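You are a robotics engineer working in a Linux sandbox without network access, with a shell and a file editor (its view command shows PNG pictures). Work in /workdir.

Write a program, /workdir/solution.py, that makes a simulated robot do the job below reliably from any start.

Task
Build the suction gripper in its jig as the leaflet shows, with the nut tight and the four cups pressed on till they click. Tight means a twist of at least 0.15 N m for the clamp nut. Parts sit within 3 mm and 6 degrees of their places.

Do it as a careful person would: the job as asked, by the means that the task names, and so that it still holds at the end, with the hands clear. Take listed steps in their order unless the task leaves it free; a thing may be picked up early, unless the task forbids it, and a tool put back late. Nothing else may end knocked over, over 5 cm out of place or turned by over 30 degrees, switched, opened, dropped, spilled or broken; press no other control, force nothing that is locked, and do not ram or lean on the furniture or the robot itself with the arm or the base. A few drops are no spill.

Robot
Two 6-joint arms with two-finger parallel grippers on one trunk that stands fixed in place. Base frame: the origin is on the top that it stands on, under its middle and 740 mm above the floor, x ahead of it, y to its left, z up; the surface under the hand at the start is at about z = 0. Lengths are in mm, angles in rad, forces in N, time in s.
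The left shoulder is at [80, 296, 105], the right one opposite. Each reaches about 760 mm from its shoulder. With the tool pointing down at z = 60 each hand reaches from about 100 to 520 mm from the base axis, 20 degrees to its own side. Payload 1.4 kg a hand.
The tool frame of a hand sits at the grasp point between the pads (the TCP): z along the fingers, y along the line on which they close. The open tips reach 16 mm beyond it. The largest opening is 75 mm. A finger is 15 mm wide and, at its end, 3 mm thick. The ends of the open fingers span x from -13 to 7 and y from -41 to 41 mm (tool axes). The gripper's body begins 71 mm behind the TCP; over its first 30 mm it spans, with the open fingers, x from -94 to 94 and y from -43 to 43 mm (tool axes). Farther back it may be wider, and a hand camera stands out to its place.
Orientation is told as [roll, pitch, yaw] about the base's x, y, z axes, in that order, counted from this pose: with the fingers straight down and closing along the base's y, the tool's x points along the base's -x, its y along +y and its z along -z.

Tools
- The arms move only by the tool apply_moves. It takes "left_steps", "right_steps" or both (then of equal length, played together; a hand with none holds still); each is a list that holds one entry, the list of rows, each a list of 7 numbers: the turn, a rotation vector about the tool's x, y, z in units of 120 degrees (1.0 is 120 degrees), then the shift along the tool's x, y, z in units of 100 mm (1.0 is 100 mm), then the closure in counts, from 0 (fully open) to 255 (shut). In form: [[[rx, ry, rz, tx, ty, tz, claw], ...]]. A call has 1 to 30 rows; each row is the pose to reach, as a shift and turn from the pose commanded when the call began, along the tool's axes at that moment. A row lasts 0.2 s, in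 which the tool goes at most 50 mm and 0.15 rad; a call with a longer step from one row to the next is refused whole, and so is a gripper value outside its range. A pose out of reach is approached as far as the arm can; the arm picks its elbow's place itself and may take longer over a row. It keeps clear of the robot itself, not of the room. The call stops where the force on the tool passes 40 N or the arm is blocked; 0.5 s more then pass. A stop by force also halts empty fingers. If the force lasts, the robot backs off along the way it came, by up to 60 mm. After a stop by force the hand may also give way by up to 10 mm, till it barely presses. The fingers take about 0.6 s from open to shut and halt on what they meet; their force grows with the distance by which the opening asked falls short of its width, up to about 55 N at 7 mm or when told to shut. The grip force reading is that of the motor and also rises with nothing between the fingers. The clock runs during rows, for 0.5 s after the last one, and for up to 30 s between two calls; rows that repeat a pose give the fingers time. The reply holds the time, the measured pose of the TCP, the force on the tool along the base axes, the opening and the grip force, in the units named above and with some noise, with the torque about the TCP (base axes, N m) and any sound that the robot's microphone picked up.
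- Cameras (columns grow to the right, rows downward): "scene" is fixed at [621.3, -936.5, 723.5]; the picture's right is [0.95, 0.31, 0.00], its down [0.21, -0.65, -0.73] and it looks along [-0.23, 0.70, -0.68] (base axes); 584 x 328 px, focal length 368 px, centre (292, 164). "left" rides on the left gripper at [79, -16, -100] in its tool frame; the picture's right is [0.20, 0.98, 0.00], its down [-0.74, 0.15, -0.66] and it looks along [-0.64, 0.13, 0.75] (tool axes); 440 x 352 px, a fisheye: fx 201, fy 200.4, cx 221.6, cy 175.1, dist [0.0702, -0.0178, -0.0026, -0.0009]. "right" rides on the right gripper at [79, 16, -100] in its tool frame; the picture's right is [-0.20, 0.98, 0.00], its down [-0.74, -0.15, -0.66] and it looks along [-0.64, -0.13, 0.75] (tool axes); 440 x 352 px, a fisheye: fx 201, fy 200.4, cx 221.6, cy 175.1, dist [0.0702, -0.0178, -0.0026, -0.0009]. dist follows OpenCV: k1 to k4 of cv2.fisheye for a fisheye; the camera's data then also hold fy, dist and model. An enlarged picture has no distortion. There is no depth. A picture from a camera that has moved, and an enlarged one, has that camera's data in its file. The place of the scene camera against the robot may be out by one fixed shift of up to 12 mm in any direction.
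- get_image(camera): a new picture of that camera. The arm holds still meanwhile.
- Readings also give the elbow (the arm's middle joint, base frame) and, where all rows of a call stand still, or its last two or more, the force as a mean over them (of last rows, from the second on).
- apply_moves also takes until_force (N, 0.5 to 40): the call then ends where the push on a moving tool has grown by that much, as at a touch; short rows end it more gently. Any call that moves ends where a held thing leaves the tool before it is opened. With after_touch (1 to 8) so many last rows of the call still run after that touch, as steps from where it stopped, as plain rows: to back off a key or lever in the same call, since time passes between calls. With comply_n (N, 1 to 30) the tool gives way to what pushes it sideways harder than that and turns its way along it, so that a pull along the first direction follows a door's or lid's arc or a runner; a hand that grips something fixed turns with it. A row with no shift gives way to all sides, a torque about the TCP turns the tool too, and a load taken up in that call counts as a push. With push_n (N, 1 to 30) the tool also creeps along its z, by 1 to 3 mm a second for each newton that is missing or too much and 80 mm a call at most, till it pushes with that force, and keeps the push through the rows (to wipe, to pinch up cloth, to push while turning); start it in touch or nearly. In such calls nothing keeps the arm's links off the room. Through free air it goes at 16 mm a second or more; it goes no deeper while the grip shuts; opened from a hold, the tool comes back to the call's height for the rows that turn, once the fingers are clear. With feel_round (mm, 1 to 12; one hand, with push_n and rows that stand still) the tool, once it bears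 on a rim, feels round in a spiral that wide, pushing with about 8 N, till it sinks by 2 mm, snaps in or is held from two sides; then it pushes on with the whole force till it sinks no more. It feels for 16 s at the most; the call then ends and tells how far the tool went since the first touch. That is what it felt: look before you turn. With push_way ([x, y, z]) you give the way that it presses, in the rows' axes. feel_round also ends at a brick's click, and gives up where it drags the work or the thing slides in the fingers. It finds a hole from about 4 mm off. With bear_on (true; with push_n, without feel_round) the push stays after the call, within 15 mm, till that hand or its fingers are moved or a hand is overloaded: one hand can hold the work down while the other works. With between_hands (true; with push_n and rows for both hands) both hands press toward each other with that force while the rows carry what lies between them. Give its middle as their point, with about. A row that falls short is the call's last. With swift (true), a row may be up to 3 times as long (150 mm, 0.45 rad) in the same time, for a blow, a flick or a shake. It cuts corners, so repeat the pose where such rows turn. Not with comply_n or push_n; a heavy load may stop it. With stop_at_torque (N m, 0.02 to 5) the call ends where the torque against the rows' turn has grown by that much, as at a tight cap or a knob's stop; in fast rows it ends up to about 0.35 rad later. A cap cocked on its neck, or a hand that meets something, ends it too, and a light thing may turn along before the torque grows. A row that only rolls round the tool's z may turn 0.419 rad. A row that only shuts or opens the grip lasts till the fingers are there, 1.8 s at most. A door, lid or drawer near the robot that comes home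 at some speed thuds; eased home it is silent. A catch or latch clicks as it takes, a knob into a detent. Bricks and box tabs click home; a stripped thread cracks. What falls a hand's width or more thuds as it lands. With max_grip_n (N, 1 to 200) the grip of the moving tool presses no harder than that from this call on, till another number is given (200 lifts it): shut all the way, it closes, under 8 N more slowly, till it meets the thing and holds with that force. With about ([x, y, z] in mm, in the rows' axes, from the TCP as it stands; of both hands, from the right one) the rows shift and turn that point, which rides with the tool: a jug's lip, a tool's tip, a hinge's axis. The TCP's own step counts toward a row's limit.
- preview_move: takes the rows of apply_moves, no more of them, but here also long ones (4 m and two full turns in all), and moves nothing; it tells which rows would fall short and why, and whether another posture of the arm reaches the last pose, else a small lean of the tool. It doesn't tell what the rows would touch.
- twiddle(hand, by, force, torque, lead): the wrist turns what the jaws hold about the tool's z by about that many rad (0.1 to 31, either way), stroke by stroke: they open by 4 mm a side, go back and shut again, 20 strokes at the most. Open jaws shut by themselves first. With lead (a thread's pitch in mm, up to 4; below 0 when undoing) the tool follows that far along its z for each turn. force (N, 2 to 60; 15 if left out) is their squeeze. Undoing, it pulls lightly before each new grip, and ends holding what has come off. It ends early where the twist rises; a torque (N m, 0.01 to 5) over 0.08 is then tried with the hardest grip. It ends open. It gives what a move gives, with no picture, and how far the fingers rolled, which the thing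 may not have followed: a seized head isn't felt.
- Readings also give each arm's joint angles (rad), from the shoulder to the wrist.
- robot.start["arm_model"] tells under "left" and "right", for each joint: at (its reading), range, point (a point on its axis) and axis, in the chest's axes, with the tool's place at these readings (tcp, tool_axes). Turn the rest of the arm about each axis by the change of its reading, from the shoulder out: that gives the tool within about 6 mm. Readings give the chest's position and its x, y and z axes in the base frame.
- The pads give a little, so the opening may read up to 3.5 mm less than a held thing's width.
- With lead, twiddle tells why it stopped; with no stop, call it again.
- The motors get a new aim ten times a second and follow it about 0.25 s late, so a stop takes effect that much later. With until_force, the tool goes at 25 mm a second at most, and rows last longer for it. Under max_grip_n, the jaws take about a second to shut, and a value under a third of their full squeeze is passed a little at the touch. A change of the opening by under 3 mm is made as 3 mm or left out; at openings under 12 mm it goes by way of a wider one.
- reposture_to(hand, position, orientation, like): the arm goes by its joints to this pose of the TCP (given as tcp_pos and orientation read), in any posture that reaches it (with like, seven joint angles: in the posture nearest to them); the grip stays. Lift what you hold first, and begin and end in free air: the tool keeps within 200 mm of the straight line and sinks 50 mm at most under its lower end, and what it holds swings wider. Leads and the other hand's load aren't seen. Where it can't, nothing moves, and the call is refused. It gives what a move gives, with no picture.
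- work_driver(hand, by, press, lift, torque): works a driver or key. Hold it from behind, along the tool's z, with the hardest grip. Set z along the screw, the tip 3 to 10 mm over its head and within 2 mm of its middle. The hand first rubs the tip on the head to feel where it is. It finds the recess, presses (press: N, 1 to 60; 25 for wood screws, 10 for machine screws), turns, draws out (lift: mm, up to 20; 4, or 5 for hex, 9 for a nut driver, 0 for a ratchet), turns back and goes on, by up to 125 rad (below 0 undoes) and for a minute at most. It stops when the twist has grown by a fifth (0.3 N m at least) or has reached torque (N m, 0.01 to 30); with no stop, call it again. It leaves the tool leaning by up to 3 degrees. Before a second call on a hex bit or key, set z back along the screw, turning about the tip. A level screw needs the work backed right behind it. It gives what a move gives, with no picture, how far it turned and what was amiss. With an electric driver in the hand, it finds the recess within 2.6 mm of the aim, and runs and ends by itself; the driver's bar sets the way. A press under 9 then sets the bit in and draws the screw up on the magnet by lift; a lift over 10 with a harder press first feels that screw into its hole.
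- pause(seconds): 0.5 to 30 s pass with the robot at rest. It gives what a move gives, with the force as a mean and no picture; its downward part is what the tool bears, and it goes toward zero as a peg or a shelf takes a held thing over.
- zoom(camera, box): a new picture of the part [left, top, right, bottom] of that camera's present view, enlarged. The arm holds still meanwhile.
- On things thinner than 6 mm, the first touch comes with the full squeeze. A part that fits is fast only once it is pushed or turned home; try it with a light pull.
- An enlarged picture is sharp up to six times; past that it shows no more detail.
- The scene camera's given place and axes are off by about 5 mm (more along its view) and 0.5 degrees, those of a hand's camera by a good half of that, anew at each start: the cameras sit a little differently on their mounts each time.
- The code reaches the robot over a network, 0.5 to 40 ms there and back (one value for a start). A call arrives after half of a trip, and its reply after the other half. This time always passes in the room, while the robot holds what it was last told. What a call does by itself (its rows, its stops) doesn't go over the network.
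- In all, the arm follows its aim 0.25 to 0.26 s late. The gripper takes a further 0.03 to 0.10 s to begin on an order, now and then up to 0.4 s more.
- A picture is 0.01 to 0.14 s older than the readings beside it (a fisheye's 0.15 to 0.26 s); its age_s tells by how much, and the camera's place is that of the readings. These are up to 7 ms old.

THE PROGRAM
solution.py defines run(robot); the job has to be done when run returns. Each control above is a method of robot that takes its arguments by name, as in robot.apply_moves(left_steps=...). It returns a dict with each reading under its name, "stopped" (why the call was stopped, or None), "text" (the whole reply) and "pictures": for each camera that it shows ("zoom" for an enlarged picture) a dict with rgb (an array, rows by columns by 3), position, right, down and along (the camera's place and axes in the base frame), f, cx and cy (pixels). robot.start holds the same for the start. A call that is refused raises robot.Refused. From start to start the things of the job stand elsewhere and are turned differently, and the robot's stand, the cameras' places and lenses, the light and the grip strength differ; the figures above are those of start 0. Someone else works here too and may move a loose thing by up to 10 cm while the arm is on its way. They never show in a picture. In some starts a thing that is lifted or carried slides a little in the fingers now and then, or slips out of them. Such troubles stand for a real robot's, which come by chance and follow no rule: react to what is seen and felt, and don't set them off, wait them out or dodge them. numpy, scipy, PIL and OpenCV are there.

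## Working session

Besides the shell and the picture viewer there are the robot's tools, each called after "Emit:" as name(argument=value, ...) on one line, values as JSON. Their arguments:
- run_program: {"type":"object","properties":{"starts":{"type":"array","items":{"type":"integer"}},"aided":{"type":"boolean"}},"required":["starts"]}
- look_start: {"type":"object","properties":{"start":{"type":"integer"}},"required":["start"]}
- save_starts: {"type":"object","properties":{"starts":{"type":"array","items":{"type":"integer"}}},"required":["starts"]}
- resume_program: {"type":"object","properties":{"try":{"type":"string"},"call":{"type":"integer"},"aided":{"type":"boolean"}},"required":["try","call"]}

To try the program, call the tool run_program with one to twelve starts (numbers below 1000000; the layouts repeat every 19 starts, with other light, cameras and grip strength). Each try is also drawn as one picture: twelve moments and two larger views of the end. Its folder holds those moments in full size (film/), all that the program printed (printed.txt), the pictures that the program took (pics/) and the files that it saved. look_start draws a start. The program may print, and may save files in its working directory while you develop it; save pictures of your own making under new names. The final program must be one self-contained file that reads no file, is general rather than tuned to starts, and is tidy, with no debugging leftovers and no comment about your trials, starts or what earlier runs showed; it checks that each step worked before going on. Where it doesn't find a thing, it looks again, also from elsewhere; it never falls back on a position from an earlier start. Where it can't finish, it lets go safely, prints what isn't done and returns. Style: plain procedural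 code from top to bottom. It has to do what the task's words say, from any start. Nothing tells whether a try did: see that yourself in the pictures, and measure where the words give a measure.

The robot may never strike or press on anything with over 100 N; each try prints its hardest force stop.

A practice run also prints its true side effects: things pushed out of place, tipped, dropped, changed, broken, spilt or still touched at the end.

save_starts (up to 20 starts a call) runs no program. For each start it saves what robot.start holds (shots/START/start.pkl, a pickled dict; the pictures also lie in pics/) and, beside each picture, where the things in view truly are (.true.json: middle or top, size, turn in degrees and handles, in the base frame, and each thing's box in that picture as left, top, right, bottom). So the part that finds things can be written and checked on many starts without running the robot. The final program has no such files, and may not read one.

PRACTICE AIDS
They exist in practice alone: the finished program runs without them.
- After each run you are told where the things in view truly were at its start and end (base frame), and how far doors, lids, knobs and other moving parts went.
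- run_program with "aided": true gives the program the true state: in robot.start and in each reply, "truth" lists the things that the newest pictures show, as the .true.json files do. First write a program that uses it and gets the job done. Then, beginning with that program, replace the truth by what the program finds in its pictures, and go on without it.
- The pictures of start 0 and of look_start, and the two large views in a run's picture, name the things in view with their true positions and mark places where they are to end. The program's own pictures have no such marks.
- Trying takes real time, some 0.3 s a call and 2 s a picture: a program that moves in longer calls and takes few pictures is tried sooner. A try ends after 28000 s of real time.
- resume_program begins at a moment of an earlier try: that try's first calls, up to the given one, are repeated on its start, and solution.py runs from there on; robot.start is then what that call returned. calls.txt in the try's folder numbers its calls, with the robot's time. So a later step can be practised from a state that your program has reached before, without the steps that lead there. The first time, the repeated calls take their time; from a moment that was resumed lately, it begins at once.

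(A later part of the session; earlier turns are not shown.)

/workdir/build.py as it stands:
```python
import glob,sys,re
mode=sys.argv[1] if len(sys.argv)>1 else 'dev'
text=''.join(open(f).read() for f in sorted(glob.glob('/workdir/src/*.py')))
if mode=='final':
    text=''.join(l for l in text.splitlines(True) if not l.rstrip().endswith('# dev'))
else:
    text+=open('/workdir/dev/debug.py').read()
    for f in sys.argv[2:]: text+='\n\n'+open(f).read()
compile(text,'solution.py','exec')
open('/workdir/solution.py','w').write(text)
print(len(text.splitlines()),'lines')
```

```bash
cd /workdir; wc -l src/*.py dev/*.py build.py; cat src/10_base.py src/20_shapes.py src/25_kinds.py
```

```text
   133 src/10_base.py
    70 src/20_shapes.py
    88 src/25_kinds.py
   195 src/30_vision.py
   134 src/35_find.py
   313 src/40_arm.py
   345 src/50_survey.py
   104 src/60_plan.py
   196 src/70_handle.py
    34 src/80_job.py
    39 dev/debug.py
     4 dev/ed.py
    36 dev/k1.py
    28 dev/kin0.py
   103 dev/lib.py
    59 dev/m0.py
    60 dev/mock.py
    12 dev/mont.py
    11 dev/scenes.py
     8 dev/t_a.py
    21 dev/t_b.py
    34 dev/t_id.py
     4 dev/t_survey.py
     9 dev/truth.py
    11 build.py
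  2051 total
import itertools
import re

import cv2
import numpy as np
from scipy import ndimage
from scipy.optimize import least_squares
from scipy.spatial.transform import Rotation

HANDS = ("left", "right")
S = {}  # everything that the program has learnt about the robot and the table


# ---------------------------------------------------------------- geometry

def shift(x, y=0.0, z=0.0):
    T = np.eye(4)
    T[:3, 3] = x if np.ndim(x) else (x, y, z)
    return T


def turn(axis, angle):
    """Rotation about axis 0, 1 or 2; angle may be an array."""
    angle = np.asarray(angle, float)
    T = np.zeros(angle.shape + (4, 4))
    i, j = (axis + 1) % 3, (axis + 2) % 3
    T[..., axis, axis] = T[..., 3, 3] = 1
    T[..., i, i] = T[..., j, j] = np.cos(angle)
    T[..., j, i] = np.sin(angle)
    T[..., i, j] = -np.sin(angle)
    return T


def motion(v):
    """Pose from a shift (mm) and a rotation vector (rad)."""
    T = shift(v[:3])
    T[:3, :3] = cv2.Rodrigues(np.array(v[3:], float))[0]
    return T


def vector(T):
    return np.r_[T[:3, 3], Rotation.from_matrix(T[:3, :3]).as_rotvec()]


def inv(T):
    return np.linalg.inv(T)


def moved(T, points):
    return np.asarray(points, float) @ T[:3, :3].T + T[:3, 3]


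def upright(x, y, yaw=0.0, z=0.0):
    return shift(x, y, z) @ turn(2, yaw)


def yaw_of(T):
    return np.arctan2(T[1, 0], T[0, 0])


def lean_of(T):
    return np.arccos(np.clip(T[2, 2], -1, 1))


def wrap(angle, period=2 * np.pi):
    return (angle + period / 2) % period - period / 2


def norm(v):
    return np.linalg.norm(v, axis=-1)


def unit(v):
    return v / (norm(v)[..., None] + 1e-12)


def between(A, B, part):
    """The pose that lies this part of the straight way from A to B."""
    return A @ motion(part * vector(inv(A) @ B))


# -------------------------------------------------------------- kinematics

DOWN = np.diag([-1.0, 1.0, -1.0, 1.0])
AXES = (2, 1, 1, 1, 0, 2)
LINKS = ((20, 0, 0), (0, 0, 264), (-60, 0, 245), (0, 0, 74), (0, 0, 0), (44, 0, 166.2))
Q_LOW = np.array([-2.5, -1.5, 0.45, -1.50, -1.45, -1.99])
Q_HIGH = np.array([2.5, 2.0, 2.95, 1.50, 1.45, 1.99])


def link_frames(hand, q):
    """The frame at the far end of each link; the last one is the tool's."""
    q = np.asarray(q, float)
    T, frames = shift(S[hand]["base"]), []
    for j in range(6):
        T = T @ turn(AXES[j], q[..., j]) @ shift(*LINKS[j])
        frames.append(T)
    return frames


def forward(hand, q):
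    return link_frames(hand, q)[-1]


def inverse(hand, T):
    """Joint angles for a tool pose, or for many; NaN where it is too far."""
    R = T[..., :3, :3]
    wrist = T[..., :3, 3] - R @ np.array(LINKS[5]) - S[hand]["base"]
    swing = np.arctan2(wrist[..., 1], wrist[..., 0])
    M = turn(2, -swing)[..., :3, :3] @ R
    pitch = np.arctan2(M[..., 0, 2], M[..., 2, 2]) % (2 * np.pi)
    r = np.hypot(wrist[..., 0], wrist[..., 1]) - LINKS[0][0] - LINKS[3][2] * np.sin(pitch)
    z = wrist[..., 2] - LINKS[3][2] * np.cos(pitch)
    upper, fore = LINKS[1][2], np.hypot(LINKS[2][0], LINKS[2][2])
    with np.errstate(invalid="ignore"):
        bend = np.arccos((r * r + z * z - upper ** 2 - fore ** 2) / (2 * upper * fore))
    shoulder = np.arctan2(r, z) - np.arctan2(fore * np.sin(bend), upper + fore * np.cos(bend))
    elbow = bend + np.arctan2(-LINKS[2][0], LINKS[2][2])
    return np.stack([swing, shoulder, elbow, pitch - shoulder - elbow,
                     -np.arcsin(np.clip(M[..., 1, 2], -1, 1)),
                     np.arctan2(M[..., 1, 0], M[..., 1, 1])], -1)


def in_range(q, margin=0.0):
    return np.all((q >= Q_LOW + margin) & (q <= Q_HIGH - margin), axis=-1)


def jacobian(hand, q):
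    """Shift (mm) and turn (rad) of the TCP in base axes for each rad of a joint."""
    frames = [shift(S[hand]["base"])] + link_frames(hand, q)
    axes = np.array([frames[j + 1][:3, AXES[j]] for j in range(6)])
    levers = np.array([frames[6][:3, 3] - frames[j][:3, 3] for j in range(6)])
    return np.vstack([np.cross(axes, levers).T, axes.T])


# ------------------------------------------------------------------ shapes
# A shape is a list of convex solids, each with the colour it has in soft light.

WHITE, TABLE, BLACK, STEEL = (165, 165, 158), (78, 80, 82), (30, 30, 31), (135, 136, 137)
BRASS, ORANGE, BLUE, RED = (115, 85, 20), (150, 72, 22), (15, 55, 115), (112, 16, 12)
FINGER, GREEN = (45, 45, 45), (20, 75, 40)


def solid(low, high, colour, frame=np.eye(4), step=2.5, marks=3):
    """The solid between two anticlockwise rings of corners, with points along its edges.

    marks says which edges count: none (0), those of the lower ring (1), or all (3).
    """
    low, high = moved(frame, low), moved(frame, high)
    n = len(low)
    nxt = np.roll(np.arange(n), -1)
    sides = unit(np.cross(high[nxt] - low, high - low[nxt]))
    caps = [unit(np.cross(ring - ring.mean(0), ring[nxt] - ring.mean(0)).sum(0)) for ring in (low, high)]
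    normals = np.vstack([sides, -caps[0], caps[1]])
    corners = np.vstack([low, high])
    edges = []
    for i in range(n):
        for a, b, face in ((low[i], low[nxt[i]], n), (high[i], high[nxt[i]], n + 1), (low[i], high[i], (i - 1) % n))[:marks]:
            count = max(1, round(norm(b - a) / step))
            edges += [np.r_[a + (b - a) * (k + 0.5) / count, unit(b - a), normals[i], normals[face]]
                      for k in range(count)]
    middle = (corners.min(0) + corners.max(0)) / 2
    return dict(normals=normals, offsets=(corners @ normals.T).max(0), corners=corners, middle=middle,
                radius=norm(corners - middle).max(), colour=np.array(colour, float),
                edges=np.array(edges).reshape(-1, 12))


def placed(shape, T):
    """A shape moved into other axes."""
    R = T[:3, :3].T
    return [dict(part, normals=part["normals"] @ R, offsets=part["offsets"] + part["normals"] @ R @ T[:3, 3],
                 corners=moved(T, part["corners"]), middle=moved(T, part["middle"]),
                 edges=np.c_[moved(T, part["edges"][:, :3]), (part["edges"][:, 3:].reshape(-1, 3) @ R).reshape(-1, 9)])
            for part in shape]


def ring(radius, z, x=0.0, y=0.0, n=28):
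    a = (np.arange(n) + 0.5) * 2 * np.pi / n
    return np.c_[x + radius * np.cos(a), y + radius * np.sin(a), np.full(n, float(z))]


def oblong(x0, x1, y0, y1, z, rounding=0.0):
    points = []
    for k, (x, y) in enumerate(((x1, y1), (x0, y1), (x0, y0), (x1, y0))):
        centre = np.array([x, y]) - rounding * np.sign([x - (x0 + x1) / 2, y - (y0 + y1) / 2])
        for a in (k + np.linspace(0, 1, 4 if rounding else 1)) * np.pi / 2:
            points.append([*(centre + rounding * np.array([np.cos(a), np.sin(a)])), z])
    return np.array(points)


def block(x0, x1, y0, y1, z0, z1, colour, rounding=0.0, **more):
    return [solid(oblong(x0, x1, y0, y1, z0, rounding), oblong(x0, x1, y0, y1, z1, rounding), colour, **more)]


def turned(profile, colour, x=0.0, y=0.0, n=28, **more):
    """A round body from its (radius, height) profile."""
    return [solid(ring(r0, z0, x, y, n), ring(r1, z1, x, y, n), colour, **more)
            for (r0, z0), (r1, z1) in zip(profile, profile[1:]) if z1 > z0]


def bore(radius, z, colour, x=0.0, y=0.0, shade=0.4):
    """The mouth of a hole, as a dark disc; only its near rim makes a sharp edge."""
    return turned([(radius, z), (radius, z + 0.02)], shade * np.array(colour), x, y, n=20, marks=1, step=1.5)


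def across(profile, colour, z, n=20):
    """A round body that lies along x at height z."""
    return turned(profile, colour, n=n, frame=shift(0, 0, z) @ turn(1, np.pi / 2))


def hull(x0, x1, y0, y1, z0, z1, rounding=0.0, frame=np.eye(4)):
    """A box with rounded upright edges, for keeping clear of: its pose, half sizes and rounding."""
    low, high = np.array([x0, y0, z0], float), np.array([x1, y1, z1], float)
    return frame @ shift((low + high) / 2), (high - low) / 2, rounding


def drum(radius, z0, z1, frame=np.eye(4)):
    return hull(-radius, radius, -radius, radius, z0, z1, radius, frame)


def filled(hulls, margin=0.0):
    """Hulls as a shape that can hide other things."""
    return [s for T, (x, y, z), rounding in hulls
            for s in block(-x - margin, x + margin, -y - margin, y + margin, -z - margin, z + margin, FINGER,
                           0.9 * rounding, frame=T, marks=0)]


def fingers(gap):
    """Both fingers in the tool's axes, from their back edge, front edge, recess and thickness at each depth."""
    shape = []
    for side in (1, -1):
        cuts = [oblong(back, front, *sorted((side * (gap / 2 + recess), side * (gap / 2 + thick))), z)
                for z, back, front, recess, thick in FINGER_CUTS]
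        shape += [solid(low, high, FINGER, step=1.5, marks=3 * (k < 3)) for k, (high, low) in enumerate(zip(cuts, cuts[1:]))]
    return shape + block(-94, 10, -70, 70, -101, -64, FINGER, marks=0)


FINGER_CUTS = ((16, 1, 5.5, 0, 1.5), (13.5, -7, 7, 0, 2), (-12, -28, 7, 0, 6.5), (-42, -45, 7, 1.8, 19), (-64, -58, 7, 2, 30))
SEATS = ((95, 0), (-95, 0), (0, 60), (0, -60))
FLOOR = 10.5  # height of the bottom of the jig's holes
SHEET = shift(0, -96, 0) @ turn(0, 1.082)  # the leaflet's face on its stand
COIL = np.array([[7 * np.cos(2 * np.pi * t), 7 * np.sin(2 * np.pi * t), 1 + 5.5 * np.clip(t, 0, 4)] for t in np.arange(-0.5, 5, 0.05)])
MAST = shift(0, 0, 85) @ turn(1, -0.3)

# tint: the map in which a kind stands out; middle: a point well inside it; size: its radius seen from above;
# folds: how often it fits onto itself in one turn (0 for a round thing).
KINDS = {
    "jig": dict(
        tint="light", middle=(0, 0, 23), size=140, folds=2, hulls=[hull(-120, 120, -82, 82, 0, 23, 10)],
        shape=block(-120, 120, -82, 82, FLOOR, 23, WHITE, 10, step=6) + block(-120, 120, -82, 82, 0, FLOOR, BLACK, 10, marks=0)
        + block(-26, 26, -26, 26, 23, 23.02, TABLE, marks=1) + [s for x, y in SEATS for s in bore(10, 23, WHITE, x, y)]),
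    "leaflet": dict(
        tint="busy", middle=(0, -26, 131), size=220, folds=1, hulls=[hull(-210, 210, 0, 300, -120, 0, frame=SHEET)],
        shape=block(-210, 210, 0, 297, -1, 0, WHITE, frame=SHEET, step=8)),
    "wall": dict(hulls=[hull(-2000, 2000, 0, 900, -800, 1500)], shape=[]),
    "tray": dict(
        tint="green", middle=(0, 0, 20), size=65, folds=0, hulls=[drum(72, 0, 32), drum(36, 0, 72)],
        shape=turned([(55, 0), (55, 28)], GREEN)),
    "mast": dict(
        tint="light", middle=(0, 0, 30), size=55, folds=0,
        hulls=[drum(60, 0, 42), drum(45, 0, 110), drum(30, 0, 900, MAST)], shape=turned([(55, 0), (55, 38)], STEEL)),
    "hub": dict(
        tint="light", middle=(0, 0, 22), size=35, folds=4, hulls=[hull(-25, 25, -25, 25, 0, 22), drum(7, 0, 69)],
        shape=block(-25, 25, -25, 25, 0, 22, STEEL) + turned([(7, 22), (7, 57), (5, 59), (4, 59), (4, 68), (3, 69)], STEEL, step=1.5)),
    "stem": dict(
        tint="brass", middle=(0, 0, 16), size=9, folds=0, hulls=[drum(9, 0, 22), drum(5, 0, 71)],
        shape=turned([(8.2, 0), (9, 0.8), (9, 21.9), (5, 21.9), (5, 61.4), (4, 62.4), (4, 69.9), (2.9, 71)], BRASS, step=1.5)),
    "long arm": dict(
        tint="blue", middle=(0, 0, 12), size=110, folds=2, hulls=[hull(-110, 110, -12, 12, 0, 16)],
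        shape=block(-110, -12.5, -12, 12, 0, 16, BLUE) + block(12.5, 110, -12, 12, 0, 16, BLUE)
        + block(-12.5, 12.5, -12, 12, 0, 8, BLUE) + bore(7.6, 8, BLUE) + bore(5.6, 16, BLUE, 95) + bore(5.6, 16, BLUE, -95)),
    "short arm": dict(
        tint="red", middle=(0, 0, 12), size=76, folds=2, hulls=[hull(-12, 12, -75, 75, 0, 16), hull(-3, 3, -20, 20, 0, 22)],
        shape=block(-12, 12, -75, -12.5, 0, 16, RED) + block(-12, 12, 12.5, 75, 0, 16, RED)
        + block(-12, 12, -12.5, 12.5, 8, 16, RED) + bore(7.6, 16, RED) + bore(5.6, 16, RED, 0, 60) + bore(5.6, 16, RED, 0, -60)
        + [s for y in (17, -17) for s in turned([(2.5, 16), (2.5, 22)], STEEL, 0, y, n=10, marks=0)]),
    "ejector": dict(
        tint="dark", middle=(0, 0, 14), size=30, folds=1, hulls=[hull(-15, 15, -24, 24, 0, 22), hull(-29, 38, -8, 8, 3, 19)],
        shape=block(-15, 15, -24, 24, 0, 22, BLACK, 3) + across([(7.75, 15), (7.75, 37), (6.75, 38)], WHITE, 11)
        + across([(5.3, -26), (5.3, -15)], BRASS, 11) + across([(5.5, -29), (5.5, -26)], BLUE, 11)
        + bore(7.3, 22, BLACK) + bore(2.8, 22, BLACK, 0, 17) + bore(2.8, 22, BLACK, 0, -17)),
    "nut": dict(
        tint="brass", middle=(0, 0, 12), size=15, folds=0, hulls=[drum(15, 0, 18)],
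        shape=turned([(8.3, 0), (8.3, 5), (14.9, 5), (14.9, 17), (14, 18)], BRASS, step=1.5) + bore(4.4, 18, BRASS)),
    "spring": dict(
        tint="busy", middle=(0, 0, 12), size=8, folds=0, hulls=[drum(8, 0, 24)],
        shape=turned([(7.8, 0.5), (7.8, 23.3)], STEEL, step=1.5) + bore(6, 23.3, STEEL, shade=0.6)),
    "cup": dict(
        tint="orange", middle=(0, 0, 22), size=20, folds=0, hulls=[drum(20, 10, 31), drum(10, 0, 31)],
        shape=turned([(10, 0), (10, 10), (17, 14.6), (17, 15.2), (11.3, 20), (20, 30), (20, 30.8)], ORANGE, step=1.5)),
}
```

```bash
cd /workdir; cat src/40_arm.py
```

```text
# ---------------------------------------------------- where the hands truly are
# The readings are off by a turn in each joint, the sag of the shoulder, and the seats of the arm and the gripper.

SAG = 1.8e-5  # rad for each mm of reach
DOUBT = np.r_[[0.06] * 6, 0.5, 20, 20, 6, 0.008, 0.008, 0.02, [8] * 3, [0.01] * 3]
SHOULDER = np.array([0, 1, 0, 0, 0, 0])


def note(reply):
    """Takes in the readings and sounds of a reply."""
    for hand, side in zip(HANDS, (-1, 1)):
        read = np.eye(4)
        read[:3, :3] = Rotation.from_euler("xyz", reply[hand + "_orientation"]).as_matrix()
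        read = shift(reply[hand + "_tcp_pos"]) @ read @ DOWN
        q = (np.delete(reply[hand + "_joint angles"], 2) - [0, 0, 0, 0, np.pi / 2, 0]) * [side, 1, 1, 1, side, side]
        rough, weight = forward(hand, q), np.array([20] * 3 + [3000] * 3)
        miss = np.r_[read[:3, 3] - rough[:3, 3], vector(read @ inv(rough))[3:]] * weight
        J = jacobian(hand, q) * weight[:, None]
        S[hand].update(q=q + np.linalg.solve(J.T @ J + 1e6 * np.eye(6), J.T @ miss), gap=reply[hand + "_finger_gap"],
                       force=np.array(reply[hand + "_wrist_force"]), torque=np.array(reply[hand + "_ft_torque"]))
    S["heard"] += " ".join(line for line in reply["text"].splitlines() if not re.match(r"(left|right)(_| joints)|chest |t:", line))
    S["t"] = reply["t"]  # dev
    return reply


def reach_of(q):
    """How far out the wrist is; the shoulder's load grows with it."""
    return LINKS[1][2] * np.sin(q[..., 1:2]) + LINKS[2][2] * np.sin(q[..., 1:2] + q[..., 2:3] - 0.24)


def true_frames(hand, q=None):
    arm = S[hand]
    q = (arm["q"] if q is None else q) + arm["offsets"]
    frames = [arm["stand"] @ F for F in link_frames(hand, q + arm["sag"] * reach_of(q))]
    return frames[:5] + [frames[5] @ arm["mount"]]


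def tool_at(hand, q=None):
    """The true pose of the tool, now or at other angles."""
    return true_frames(hand, q)[5]


def angles_for(hand, T):
    arm = S[hand]
    q = inverse(hand, inv(arm["stand"]) @ T @ inv(arm["mount"]))
    return q - arm["sag"] * reach_of(q) - arm["offsets"]


def adopt(hand, errors):
    arm = S[hand]
    arm.update(errors=errors, offsets=errors[:6], sag=SAG * (1 + errors[6]) * SHOULDER,
               stand=shift(arm["base"]) @ motion(errors[7:13]) @ shift(-arm["base"]),
               mount=arm["told lens"] @ motion(errors[13:]) @ inv(arm["lens"]))


def learn_errors(hand):
    """Fits an arm's errors to its sightings of the jig, and to the heights at which it saw parts stand."""
    arm = S[hand]
    q, seen, weights = (np.array([s[key] for s in arm["sightings"]]) for key in ("q", "seen", "weight"))
    levels = np.reshape(arm["levels"], (-1, 9))

    def misses(errors):
        adopt(hand, errors)
        off = inv(S["jig"]["pose"]) @ tool_at(hand, q) @ arm["lens"] @ seen
        off = np.c_[off[:, :3, 3], Rotation.from_matrix(off[:, :3, :3]).as_rotvec()]
        up = (tool_at(hand, levels[:, :6]) @ arm["lens"])[:, 2]
        heights = np.sum(up[:, :3] * levels[:, 6:], 1) + up[:, 3]
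        return np.r_[np.einsum("nij,ni->nj", weights, off).ravel(), heights / 0.8, errors / DOUBT]

    adopt(hand, least_squares(misses, arm["errors"], x_scale=DOUBT, loss="soft_l1", f_scale=2, max_nfev=25).x)
    S["rms"] = misses(arm["errors"])[:-19].std()  # dev


# ------------------------------------------------------------ keeping clear

def arm_hulls(hand, q=None):
    F = true_frames(hand, q)
    foot = S[hand]["stand"] @ shift(*S[hand]["base"][:2])
    return [drum(48, 0, 150, foot), hull(-40, 40, -105, 105, 0, 4, frame=foot), drum(42, -264, 45, F[1]),
            hull(-40, 105, -42, 42, -285, -165, frame=F[2]), drum(38, -245, 40, F[2]), drum(50, -74, 45, F[3]),
            drum(40, -200, -100, F[5] @ shift(-44)), hull(-94, 10, -70, 70, -101, -42, frame=F[5]),
            hull(-45, 7, -55, 55, -42, 16, frame=F[5]), hull(0, 95, -30, 30, -135, -85, frame=F[5])]


def gripper_balls(hand, gap):
    """The gripper as balls (x, y, z, radius) in the tool's axes; those of the fingers are mere points."""
    cuts, balls = np.array(FINGER_CUTS[::-1]), []
    for z in (16, 13.5, 8, 1, -6, -13, -22, -32, -42):
        back, front, recess, thick = (np.interp(z, cuts[:, 0], cuts[:, k]) for k in range(1, 5))
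        balls += [(x, side * (gap / 2 + y), z, 0) for x in np.linspace(back, front, 2 + int((front - back) / 14))
                  for y in (recess, thick) for side in (1, -1)]
    for x in np.linspace(-83, -1, 5):
        balls += [(x, y, -55, 14) for y in np.linspace(-1, 1, 5) * (gap / 2 + 19)]
        balls += [(x, y, -82, 20) for y in (-27, 0, 27)]
    camera = S[hand]["lens"][:3, 3]
    balls += [(*(camera + (camera - [-10, 0, -135]) * -k / 5), 13) for k in range(1, 5)]
    return np.array(balls + [(*(camera + [4, 0, -5]), 18), (-44, 0, -125, 40), (-44, 0, -175, 46), (-44, 0, -235, 52)])


def load_balls(kind, grip):
    """A held part as balls in the tool's axes."""
    balls = []
    for T, half, rounding in KINDS[kind]["hulls"]:
        radius = min(half)
        lines = [np.linspace(radius - h, h - radius, 1 + int(np.ceil(2 * (h - radius) / max(radius, 8)))) for h in half]
        balls += [(*centre, radius) for centre in moved(grip @ T, np.stack(np.meshgrid(*lines), -1).reshape(-1, 3))]
    return np.array(balls)


def thing_hulls(but=()):
    things = [thing for thing in S["things"] if thing["state"] != "held" and not any(thing is b for b in but)]
    return [(thing["pose"] @ T, half, rounding) for thing in things for T, half, rounding in KINDS[thing["kind"]]["hulls"]]


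def obstacles(hand, but=(), other_parked=False):
    """The hulls of all that a hand has to keep clear of."""
    other = HANDS[1 - HANDS.index(hand)]
    return thing_hulls(but) + arm_hulls(other, S[other]["rest"] if other_parked else None) + arm_hulls(hand)[:2]


def distances(points, one_hull):
    T, half, rounding = one_hull
    d = np.abs((points - T[:3, 3]) @ T[:3, :3]) - half + [rounding, rounding, 0]
    flat = np.hypot(np.maximum(d[..., 0], 0), np.maximum(d[..., 1], 0)) + np.minimum(np.maximum(d[..., 0], d[..., 1]), 0) - rounding
    return np.hypot(np.maximum(flat, 0), np.maximum(d[..., 2], 0)) + np.minimum(np.maximum(flat, d[..., 2]), 0)


def clearance(tools, balls, hulls, most=30.0):
    """For each tool pose, how far its balls stay from the hulls (up to most), and from the table."""
    points = balls[:, :3] @ tools[:, :3, :3].transpose(0, 2, 1) + tools[:, None, :3, 3]
    middle = np.array([-10, 0, -70])
    middles, extent = tools[:, :3, :3] @ middle + tools[:, :3, 3], (norm(balls[:, :3] - middle) + balls[:, 3]).max()
    lowest, room = (points[..., 2] - balls[:, 3]).min(1), np.full(len(tools), most)
    for one in hulls:
        top = one[0][2, 3] + np.abs(one[0][2, :3]) @ one[1]
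        near = np.flatnonzero((distances(middles, one) < extent + room) & (lowest < top + room))
        room[near] = np.minimum(room[near], (distances(points[near], one) - balls[:, 3]).min(1, initial=most))
    return room, lowest


def balls_now(hand, gap=None):
    arm = S[hand]
    balls = gripper_balls(hand, max(arm["gap"], gap or 0))
    return np.vstack([balls, load_balls(arm["load"]["kind"], arm["grip"])]) if arm["load"] else balls


def spaced(hand, corners, mm, rad):
    """Joint angles along straight legs between corners, with steps of the tool no longer than given."""
    path = [corners[0]]
    for a, b in zip(corners, corners[1:]):
        T = forward(hand, np.linspace(a, b, 5))
        cosine = (np.einsum("nij,nij->n", T[1:, :3, :3], T[:-1, :3, :3]) - 1) / 2
        steps = 4 * max(norm(np.diff(T[:, :3, 3], axis=0)).max() / mm, np.arccos(np.clip(cosine, -1, 1)).max() / rad)
        path += list(np.linspace(a, b, 1 + max(1, int(np.ceil(steps))))[1:])


def way_to(hand, goal, gap=None):
    """Corners of a way through the joints' angles that rises over the small things and keeps clear of the rest."""
    start, balls, hulls = S[hand]["q"], balls_now(hand, gap), obstacles(hand)

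    def spare(corners):
        path = spaced(hand, corners, 12, 0.08)
        tools = tool_at(hand, path)
        room, lowest = clearance(tools, balls, hulls)
        gone = np.r_[0, np.cumsum(norm(np.diff(tools[:, :3, 3], axis=0)))]
        aside = [norm(tools[:, :2, 3] - tools[end, :2, 3]) for end in (0, -1)]
        wanted = np.minimum.reduce([room[0] - 2 + 0.1 * gone, room[-1] - 2 + 0.1 * (gone[-1] - gone), np.full(len(path), 22)])
        height = np.minimum.reduce([lowest[0] - 4 + 0.5 * aside[0], lowest[-1] - 4 + 0.5 * aside[1], np.full(len(path), 92)])
        return min((room - wanted).min(), (lowest - height).min())

    def lifted(q, lift, fold):
        return np.clip(q + np.array([0, -lift - fold, fold, 0, 0, 0]), Q_LOW, Q_HIGH)

    ways = [[start, goal]]
    for lift, fold in itertools.product((0.08, 0.16, 0.3, 0.5), (0, 0.3, 0.7)):
        a, b = lifted(start, lift, fold), lifted(goal, lift, fold)
        ways += [[start, a, goal], [start, b, goal], [start, a, b, goal]]
    ways.sort(key=lambda way: np.abs(np.diff(way, axis=0) * [1, 1.5, 1.2, 0.6, 0.5, 0.5]).max(1).sum() + 0.05 * len(way))
    for _ in range(150):
        lift, fold = S["dice"].uniform(0.05, 0.5, 2), S["dice"].uniform(-0.2, 0.8, 2)
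        middle = np.clip((start + goal) / 2 + S["dice"].normal([0, -0.6, 0.2, 0, 0, 0], [0.4, 0.3, 0.4, 0.3, 0.3, 0.6]), Q_LOW, Q_HIGH)
        ways.append([start, lifted(start, lift[0], fold[0]), middle, lifted(goal, lift[1], fold[1]), goal])
    return next((way for way in ways if spare(np.array(way)) >= 0), None)


# ------------------------------------------------------------------- moving

FRICTION = np.array([[9, 0, 14, 20, 17, 14], [9, 0, 20, 23, 17, 14]]) / 1000


def lag(q, way):
    """How far friction holds each joint behind its order, going forward (1) or back (-1)."""
    load = np.maximum(reach_of(q), 180) * SHOULDER / 1e6
    return way * np.where(way > 0, FRICTION[0] + 65 * load, FRICTION[1] + 90 * load)


def claw_for(gap):
    return int(np.clip(round(255 * (1 - gap / 75)), 0, 255))


def reset_aim(hand):
    """Orders the arm to where it is, so that its commanded pose is known again."""
    arm = S[hand]
    T = forward(hand, arm["q"])
    angles = Rotation.from_matrix((T @ DOWN)[:3, :3]).as_euler("xyz")
    arm["aim"] = arm["q"]
    note(S["robot"].reposture_to(hand=hand, position=T[:3, 3].tolist(), orientation=angles.tolist()))


def send(hand, orders, gap=None, **options):
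    """Plays joint orders as rows; gap is the opening asked. Returns False where a call was cut short."""
    arm = S[hand]
    if gap is not None:
        arm["claw"] = claw_for(gap)
    orders = spaced(hand, [arm["aim"], *np.clip(orders, Q_LOW - 0.03, Q_HIGH + 0.03)], 46, 0.14)[1:]
    for rows in np.array_split(orders, -(-len(orders) // 30)):
        steps = [vector(step) for step in inv(forward(hand, arm["aim"])) @ forward(hand, rows)]
        steps = [[*(v[3:] / np.radians(120)), *(v[:3] / 100), arm["claw"]] for v in steps]
        before = len(S["heard"])
        reply = note(S["robot"].apply_moves(**{hand + "_steps": [steps]}, **options))
        arm["aim"] = rows[-1]
        data("send", hand, rows, arm["q"], arm["force"], arm["gap"])  # dev
        if re.sub(r"stops so far: \d+(, the hardest at \d+ N)?", "", S["heard"][before:]).strip(): log("HEARD", S["heard"][before:])  # dev
        if "commanded pose is now the measured one" in S["heard"][before:]:
            arm["aim"] = arm["q"]
            return False
        if reply["stopped"] or re.search("short|out of reach", S["heard"][before:]) or np.abs(arm["q"] - arm["aim"]).max() > 0.07:
            log("RESYNC", reply["stopped"], (arm["q"] - arm["aim"]) * 1000)  # dev
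            reset_aim(hand)
            return False
    return True


def follow(hand, path, gap=None):
    """Moves along a path of joint angles, leading each joint by its friction, and comes to rest at the end."""
    led = path[1:] + lag(path[1:], np.tanh(np.diff(path, axis=0) * max(len(path) - 1, 1) / 0.004))
    return send(hand, [*led, led[-1], path[-1]], gap)


def travel(hand, goal, gap=None):
    """Goes to joint angles by a clear way. Returns whether it got there."""
    way = way_to(hand, goal, gap)
    if way is None: log("no way", hand, S[hand]["q"], goal)  # dev
    return way is not None and follow(hand, spaced(hand, way, 38, 0.115), gap)


def glide(hand, T, gap=None, step=15.0):
    """Goes to a tool pose in a straight line, as nearly as the joints allow."""
    now = tool_at(hand)
    way = vector(inv(now) @ T)
    count = int(np.ceil(max(norm(way[:3]) / step, norm(way[3:]) / 0.08, 1)))
    path = angles_for(hand, np.array([between(now, T, k / count) for k in range(1, count + 1)]))
    path = np.clip(path[~np.isnan(path).any(1)], Q_LOW - 0.02, Q_HIGH + 0.02)
    return len(path) > 0 and follow(hand, np.vstack([S[hand]["q"], path]), gap)


def lowered(hand, q, depth):
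    """The angles at which the shoulder alone has lowered the tool by depth."""
    return q - depth * SHOULDER / jacobian(hand, q)[2, 1]


def sink(hand, depth):
    """Lowers the tool by the shoulder alone, so that no other joint slips."""
    q = S[hand]["q"]
    path = np.linspace(q, lowered(hand, q, depth), 2 + int(abs(depth) / 3))[1:]
    led = path + lag(path, SHOULDER * np.sign(depth))
    return send(hand, [*led, led[-1], path[-1]])


def miss_of(hand, T, points):
    """How far points of the tool will be from their places at T, once it has sunk to that height."""
    drop = tool_at(hand)[2, 3] - T[2, 3]
    then = tool_at(hand, lowered(hand, S[hand]["q"], drop))
    return max(norm(moved(then, points) - moved(T, points)).max(), 25 * norm(vector(inv(then) @ T)[3:]))


def settle(hand, T, height, tolerance, points, rounds=5):
    """Brings the tool to where it has only to sink by height to be at T. Returns how far it will miss.

    It makes the same short descent again and again and corrects its aim each time.
    All joints turn in that descent, so none sticks, and it ends nearly alike each time.
    """
    arm, goal = S[hand], angles_for(hand, T)
    if np.isnan(goal).any():
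        return np.inf
    goal, run = lowered(hand, goal, -height), np.array([0.016, 0.03, 0.016, 0, 0, 0.025])
    J = jacobian(hand, goal)[:2]
    run[3:5] = np.clip(np.linalg.lstsq(J[:, 3:5], -J @ run, rcond=None)[0], -0.05, 0.05)
    trace = []  # dev
    for attempt in range(rounds):
        end = goal + arm["bias"]
        back, ramp = end - run + lag(end, -np.sign(run)), np.linspace(end - run, end, 6) + lag(end, np.sign(run))
        send(hand, [(arm["q"] + 2 * back) / 3, back, *ramp, ramp[-1], end])
        arm["bias"] = np.clip(arm["bias"] + (goal - arm["q"]) * max(0.8 - 0.2 * attempt, 0.45), -0.02, 0.02)
        trace.append(round(float(miss_of(hand, T, points)), 1))  # dev
        if miss_of(hand, T, points) < tolerance * (1 + 0.15 * attempt):
            break
    log("   settle", trace, arm["bias"] * 1000)  # dev
    return miss_of(hand, T, points)


def above(hand, T, height):
    """A tool pose this much over T; where the joints forbid that, it is tipped outward or drawn back a little."""
    outward = turn(2, np.arctan2(*(T[:2, 3] - S[hand]["base"][:2])[::-1]))
    for tip, back in ((0, 0), (0.1, 0), (0, 10), (0.2, 0), (0, 25), (0.3, 0), (0, 45), (0.45, 0)):
        P = shift(T[:3, 3] + [0, 0, height] - back * outward[:3, 0])
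        P[:3, :3] = (outward @ turn(1, -tip) @ inv(outward) @ T)[:3, :3]
        if in_range(angles_for(hand, P)):
            break
    return P
```

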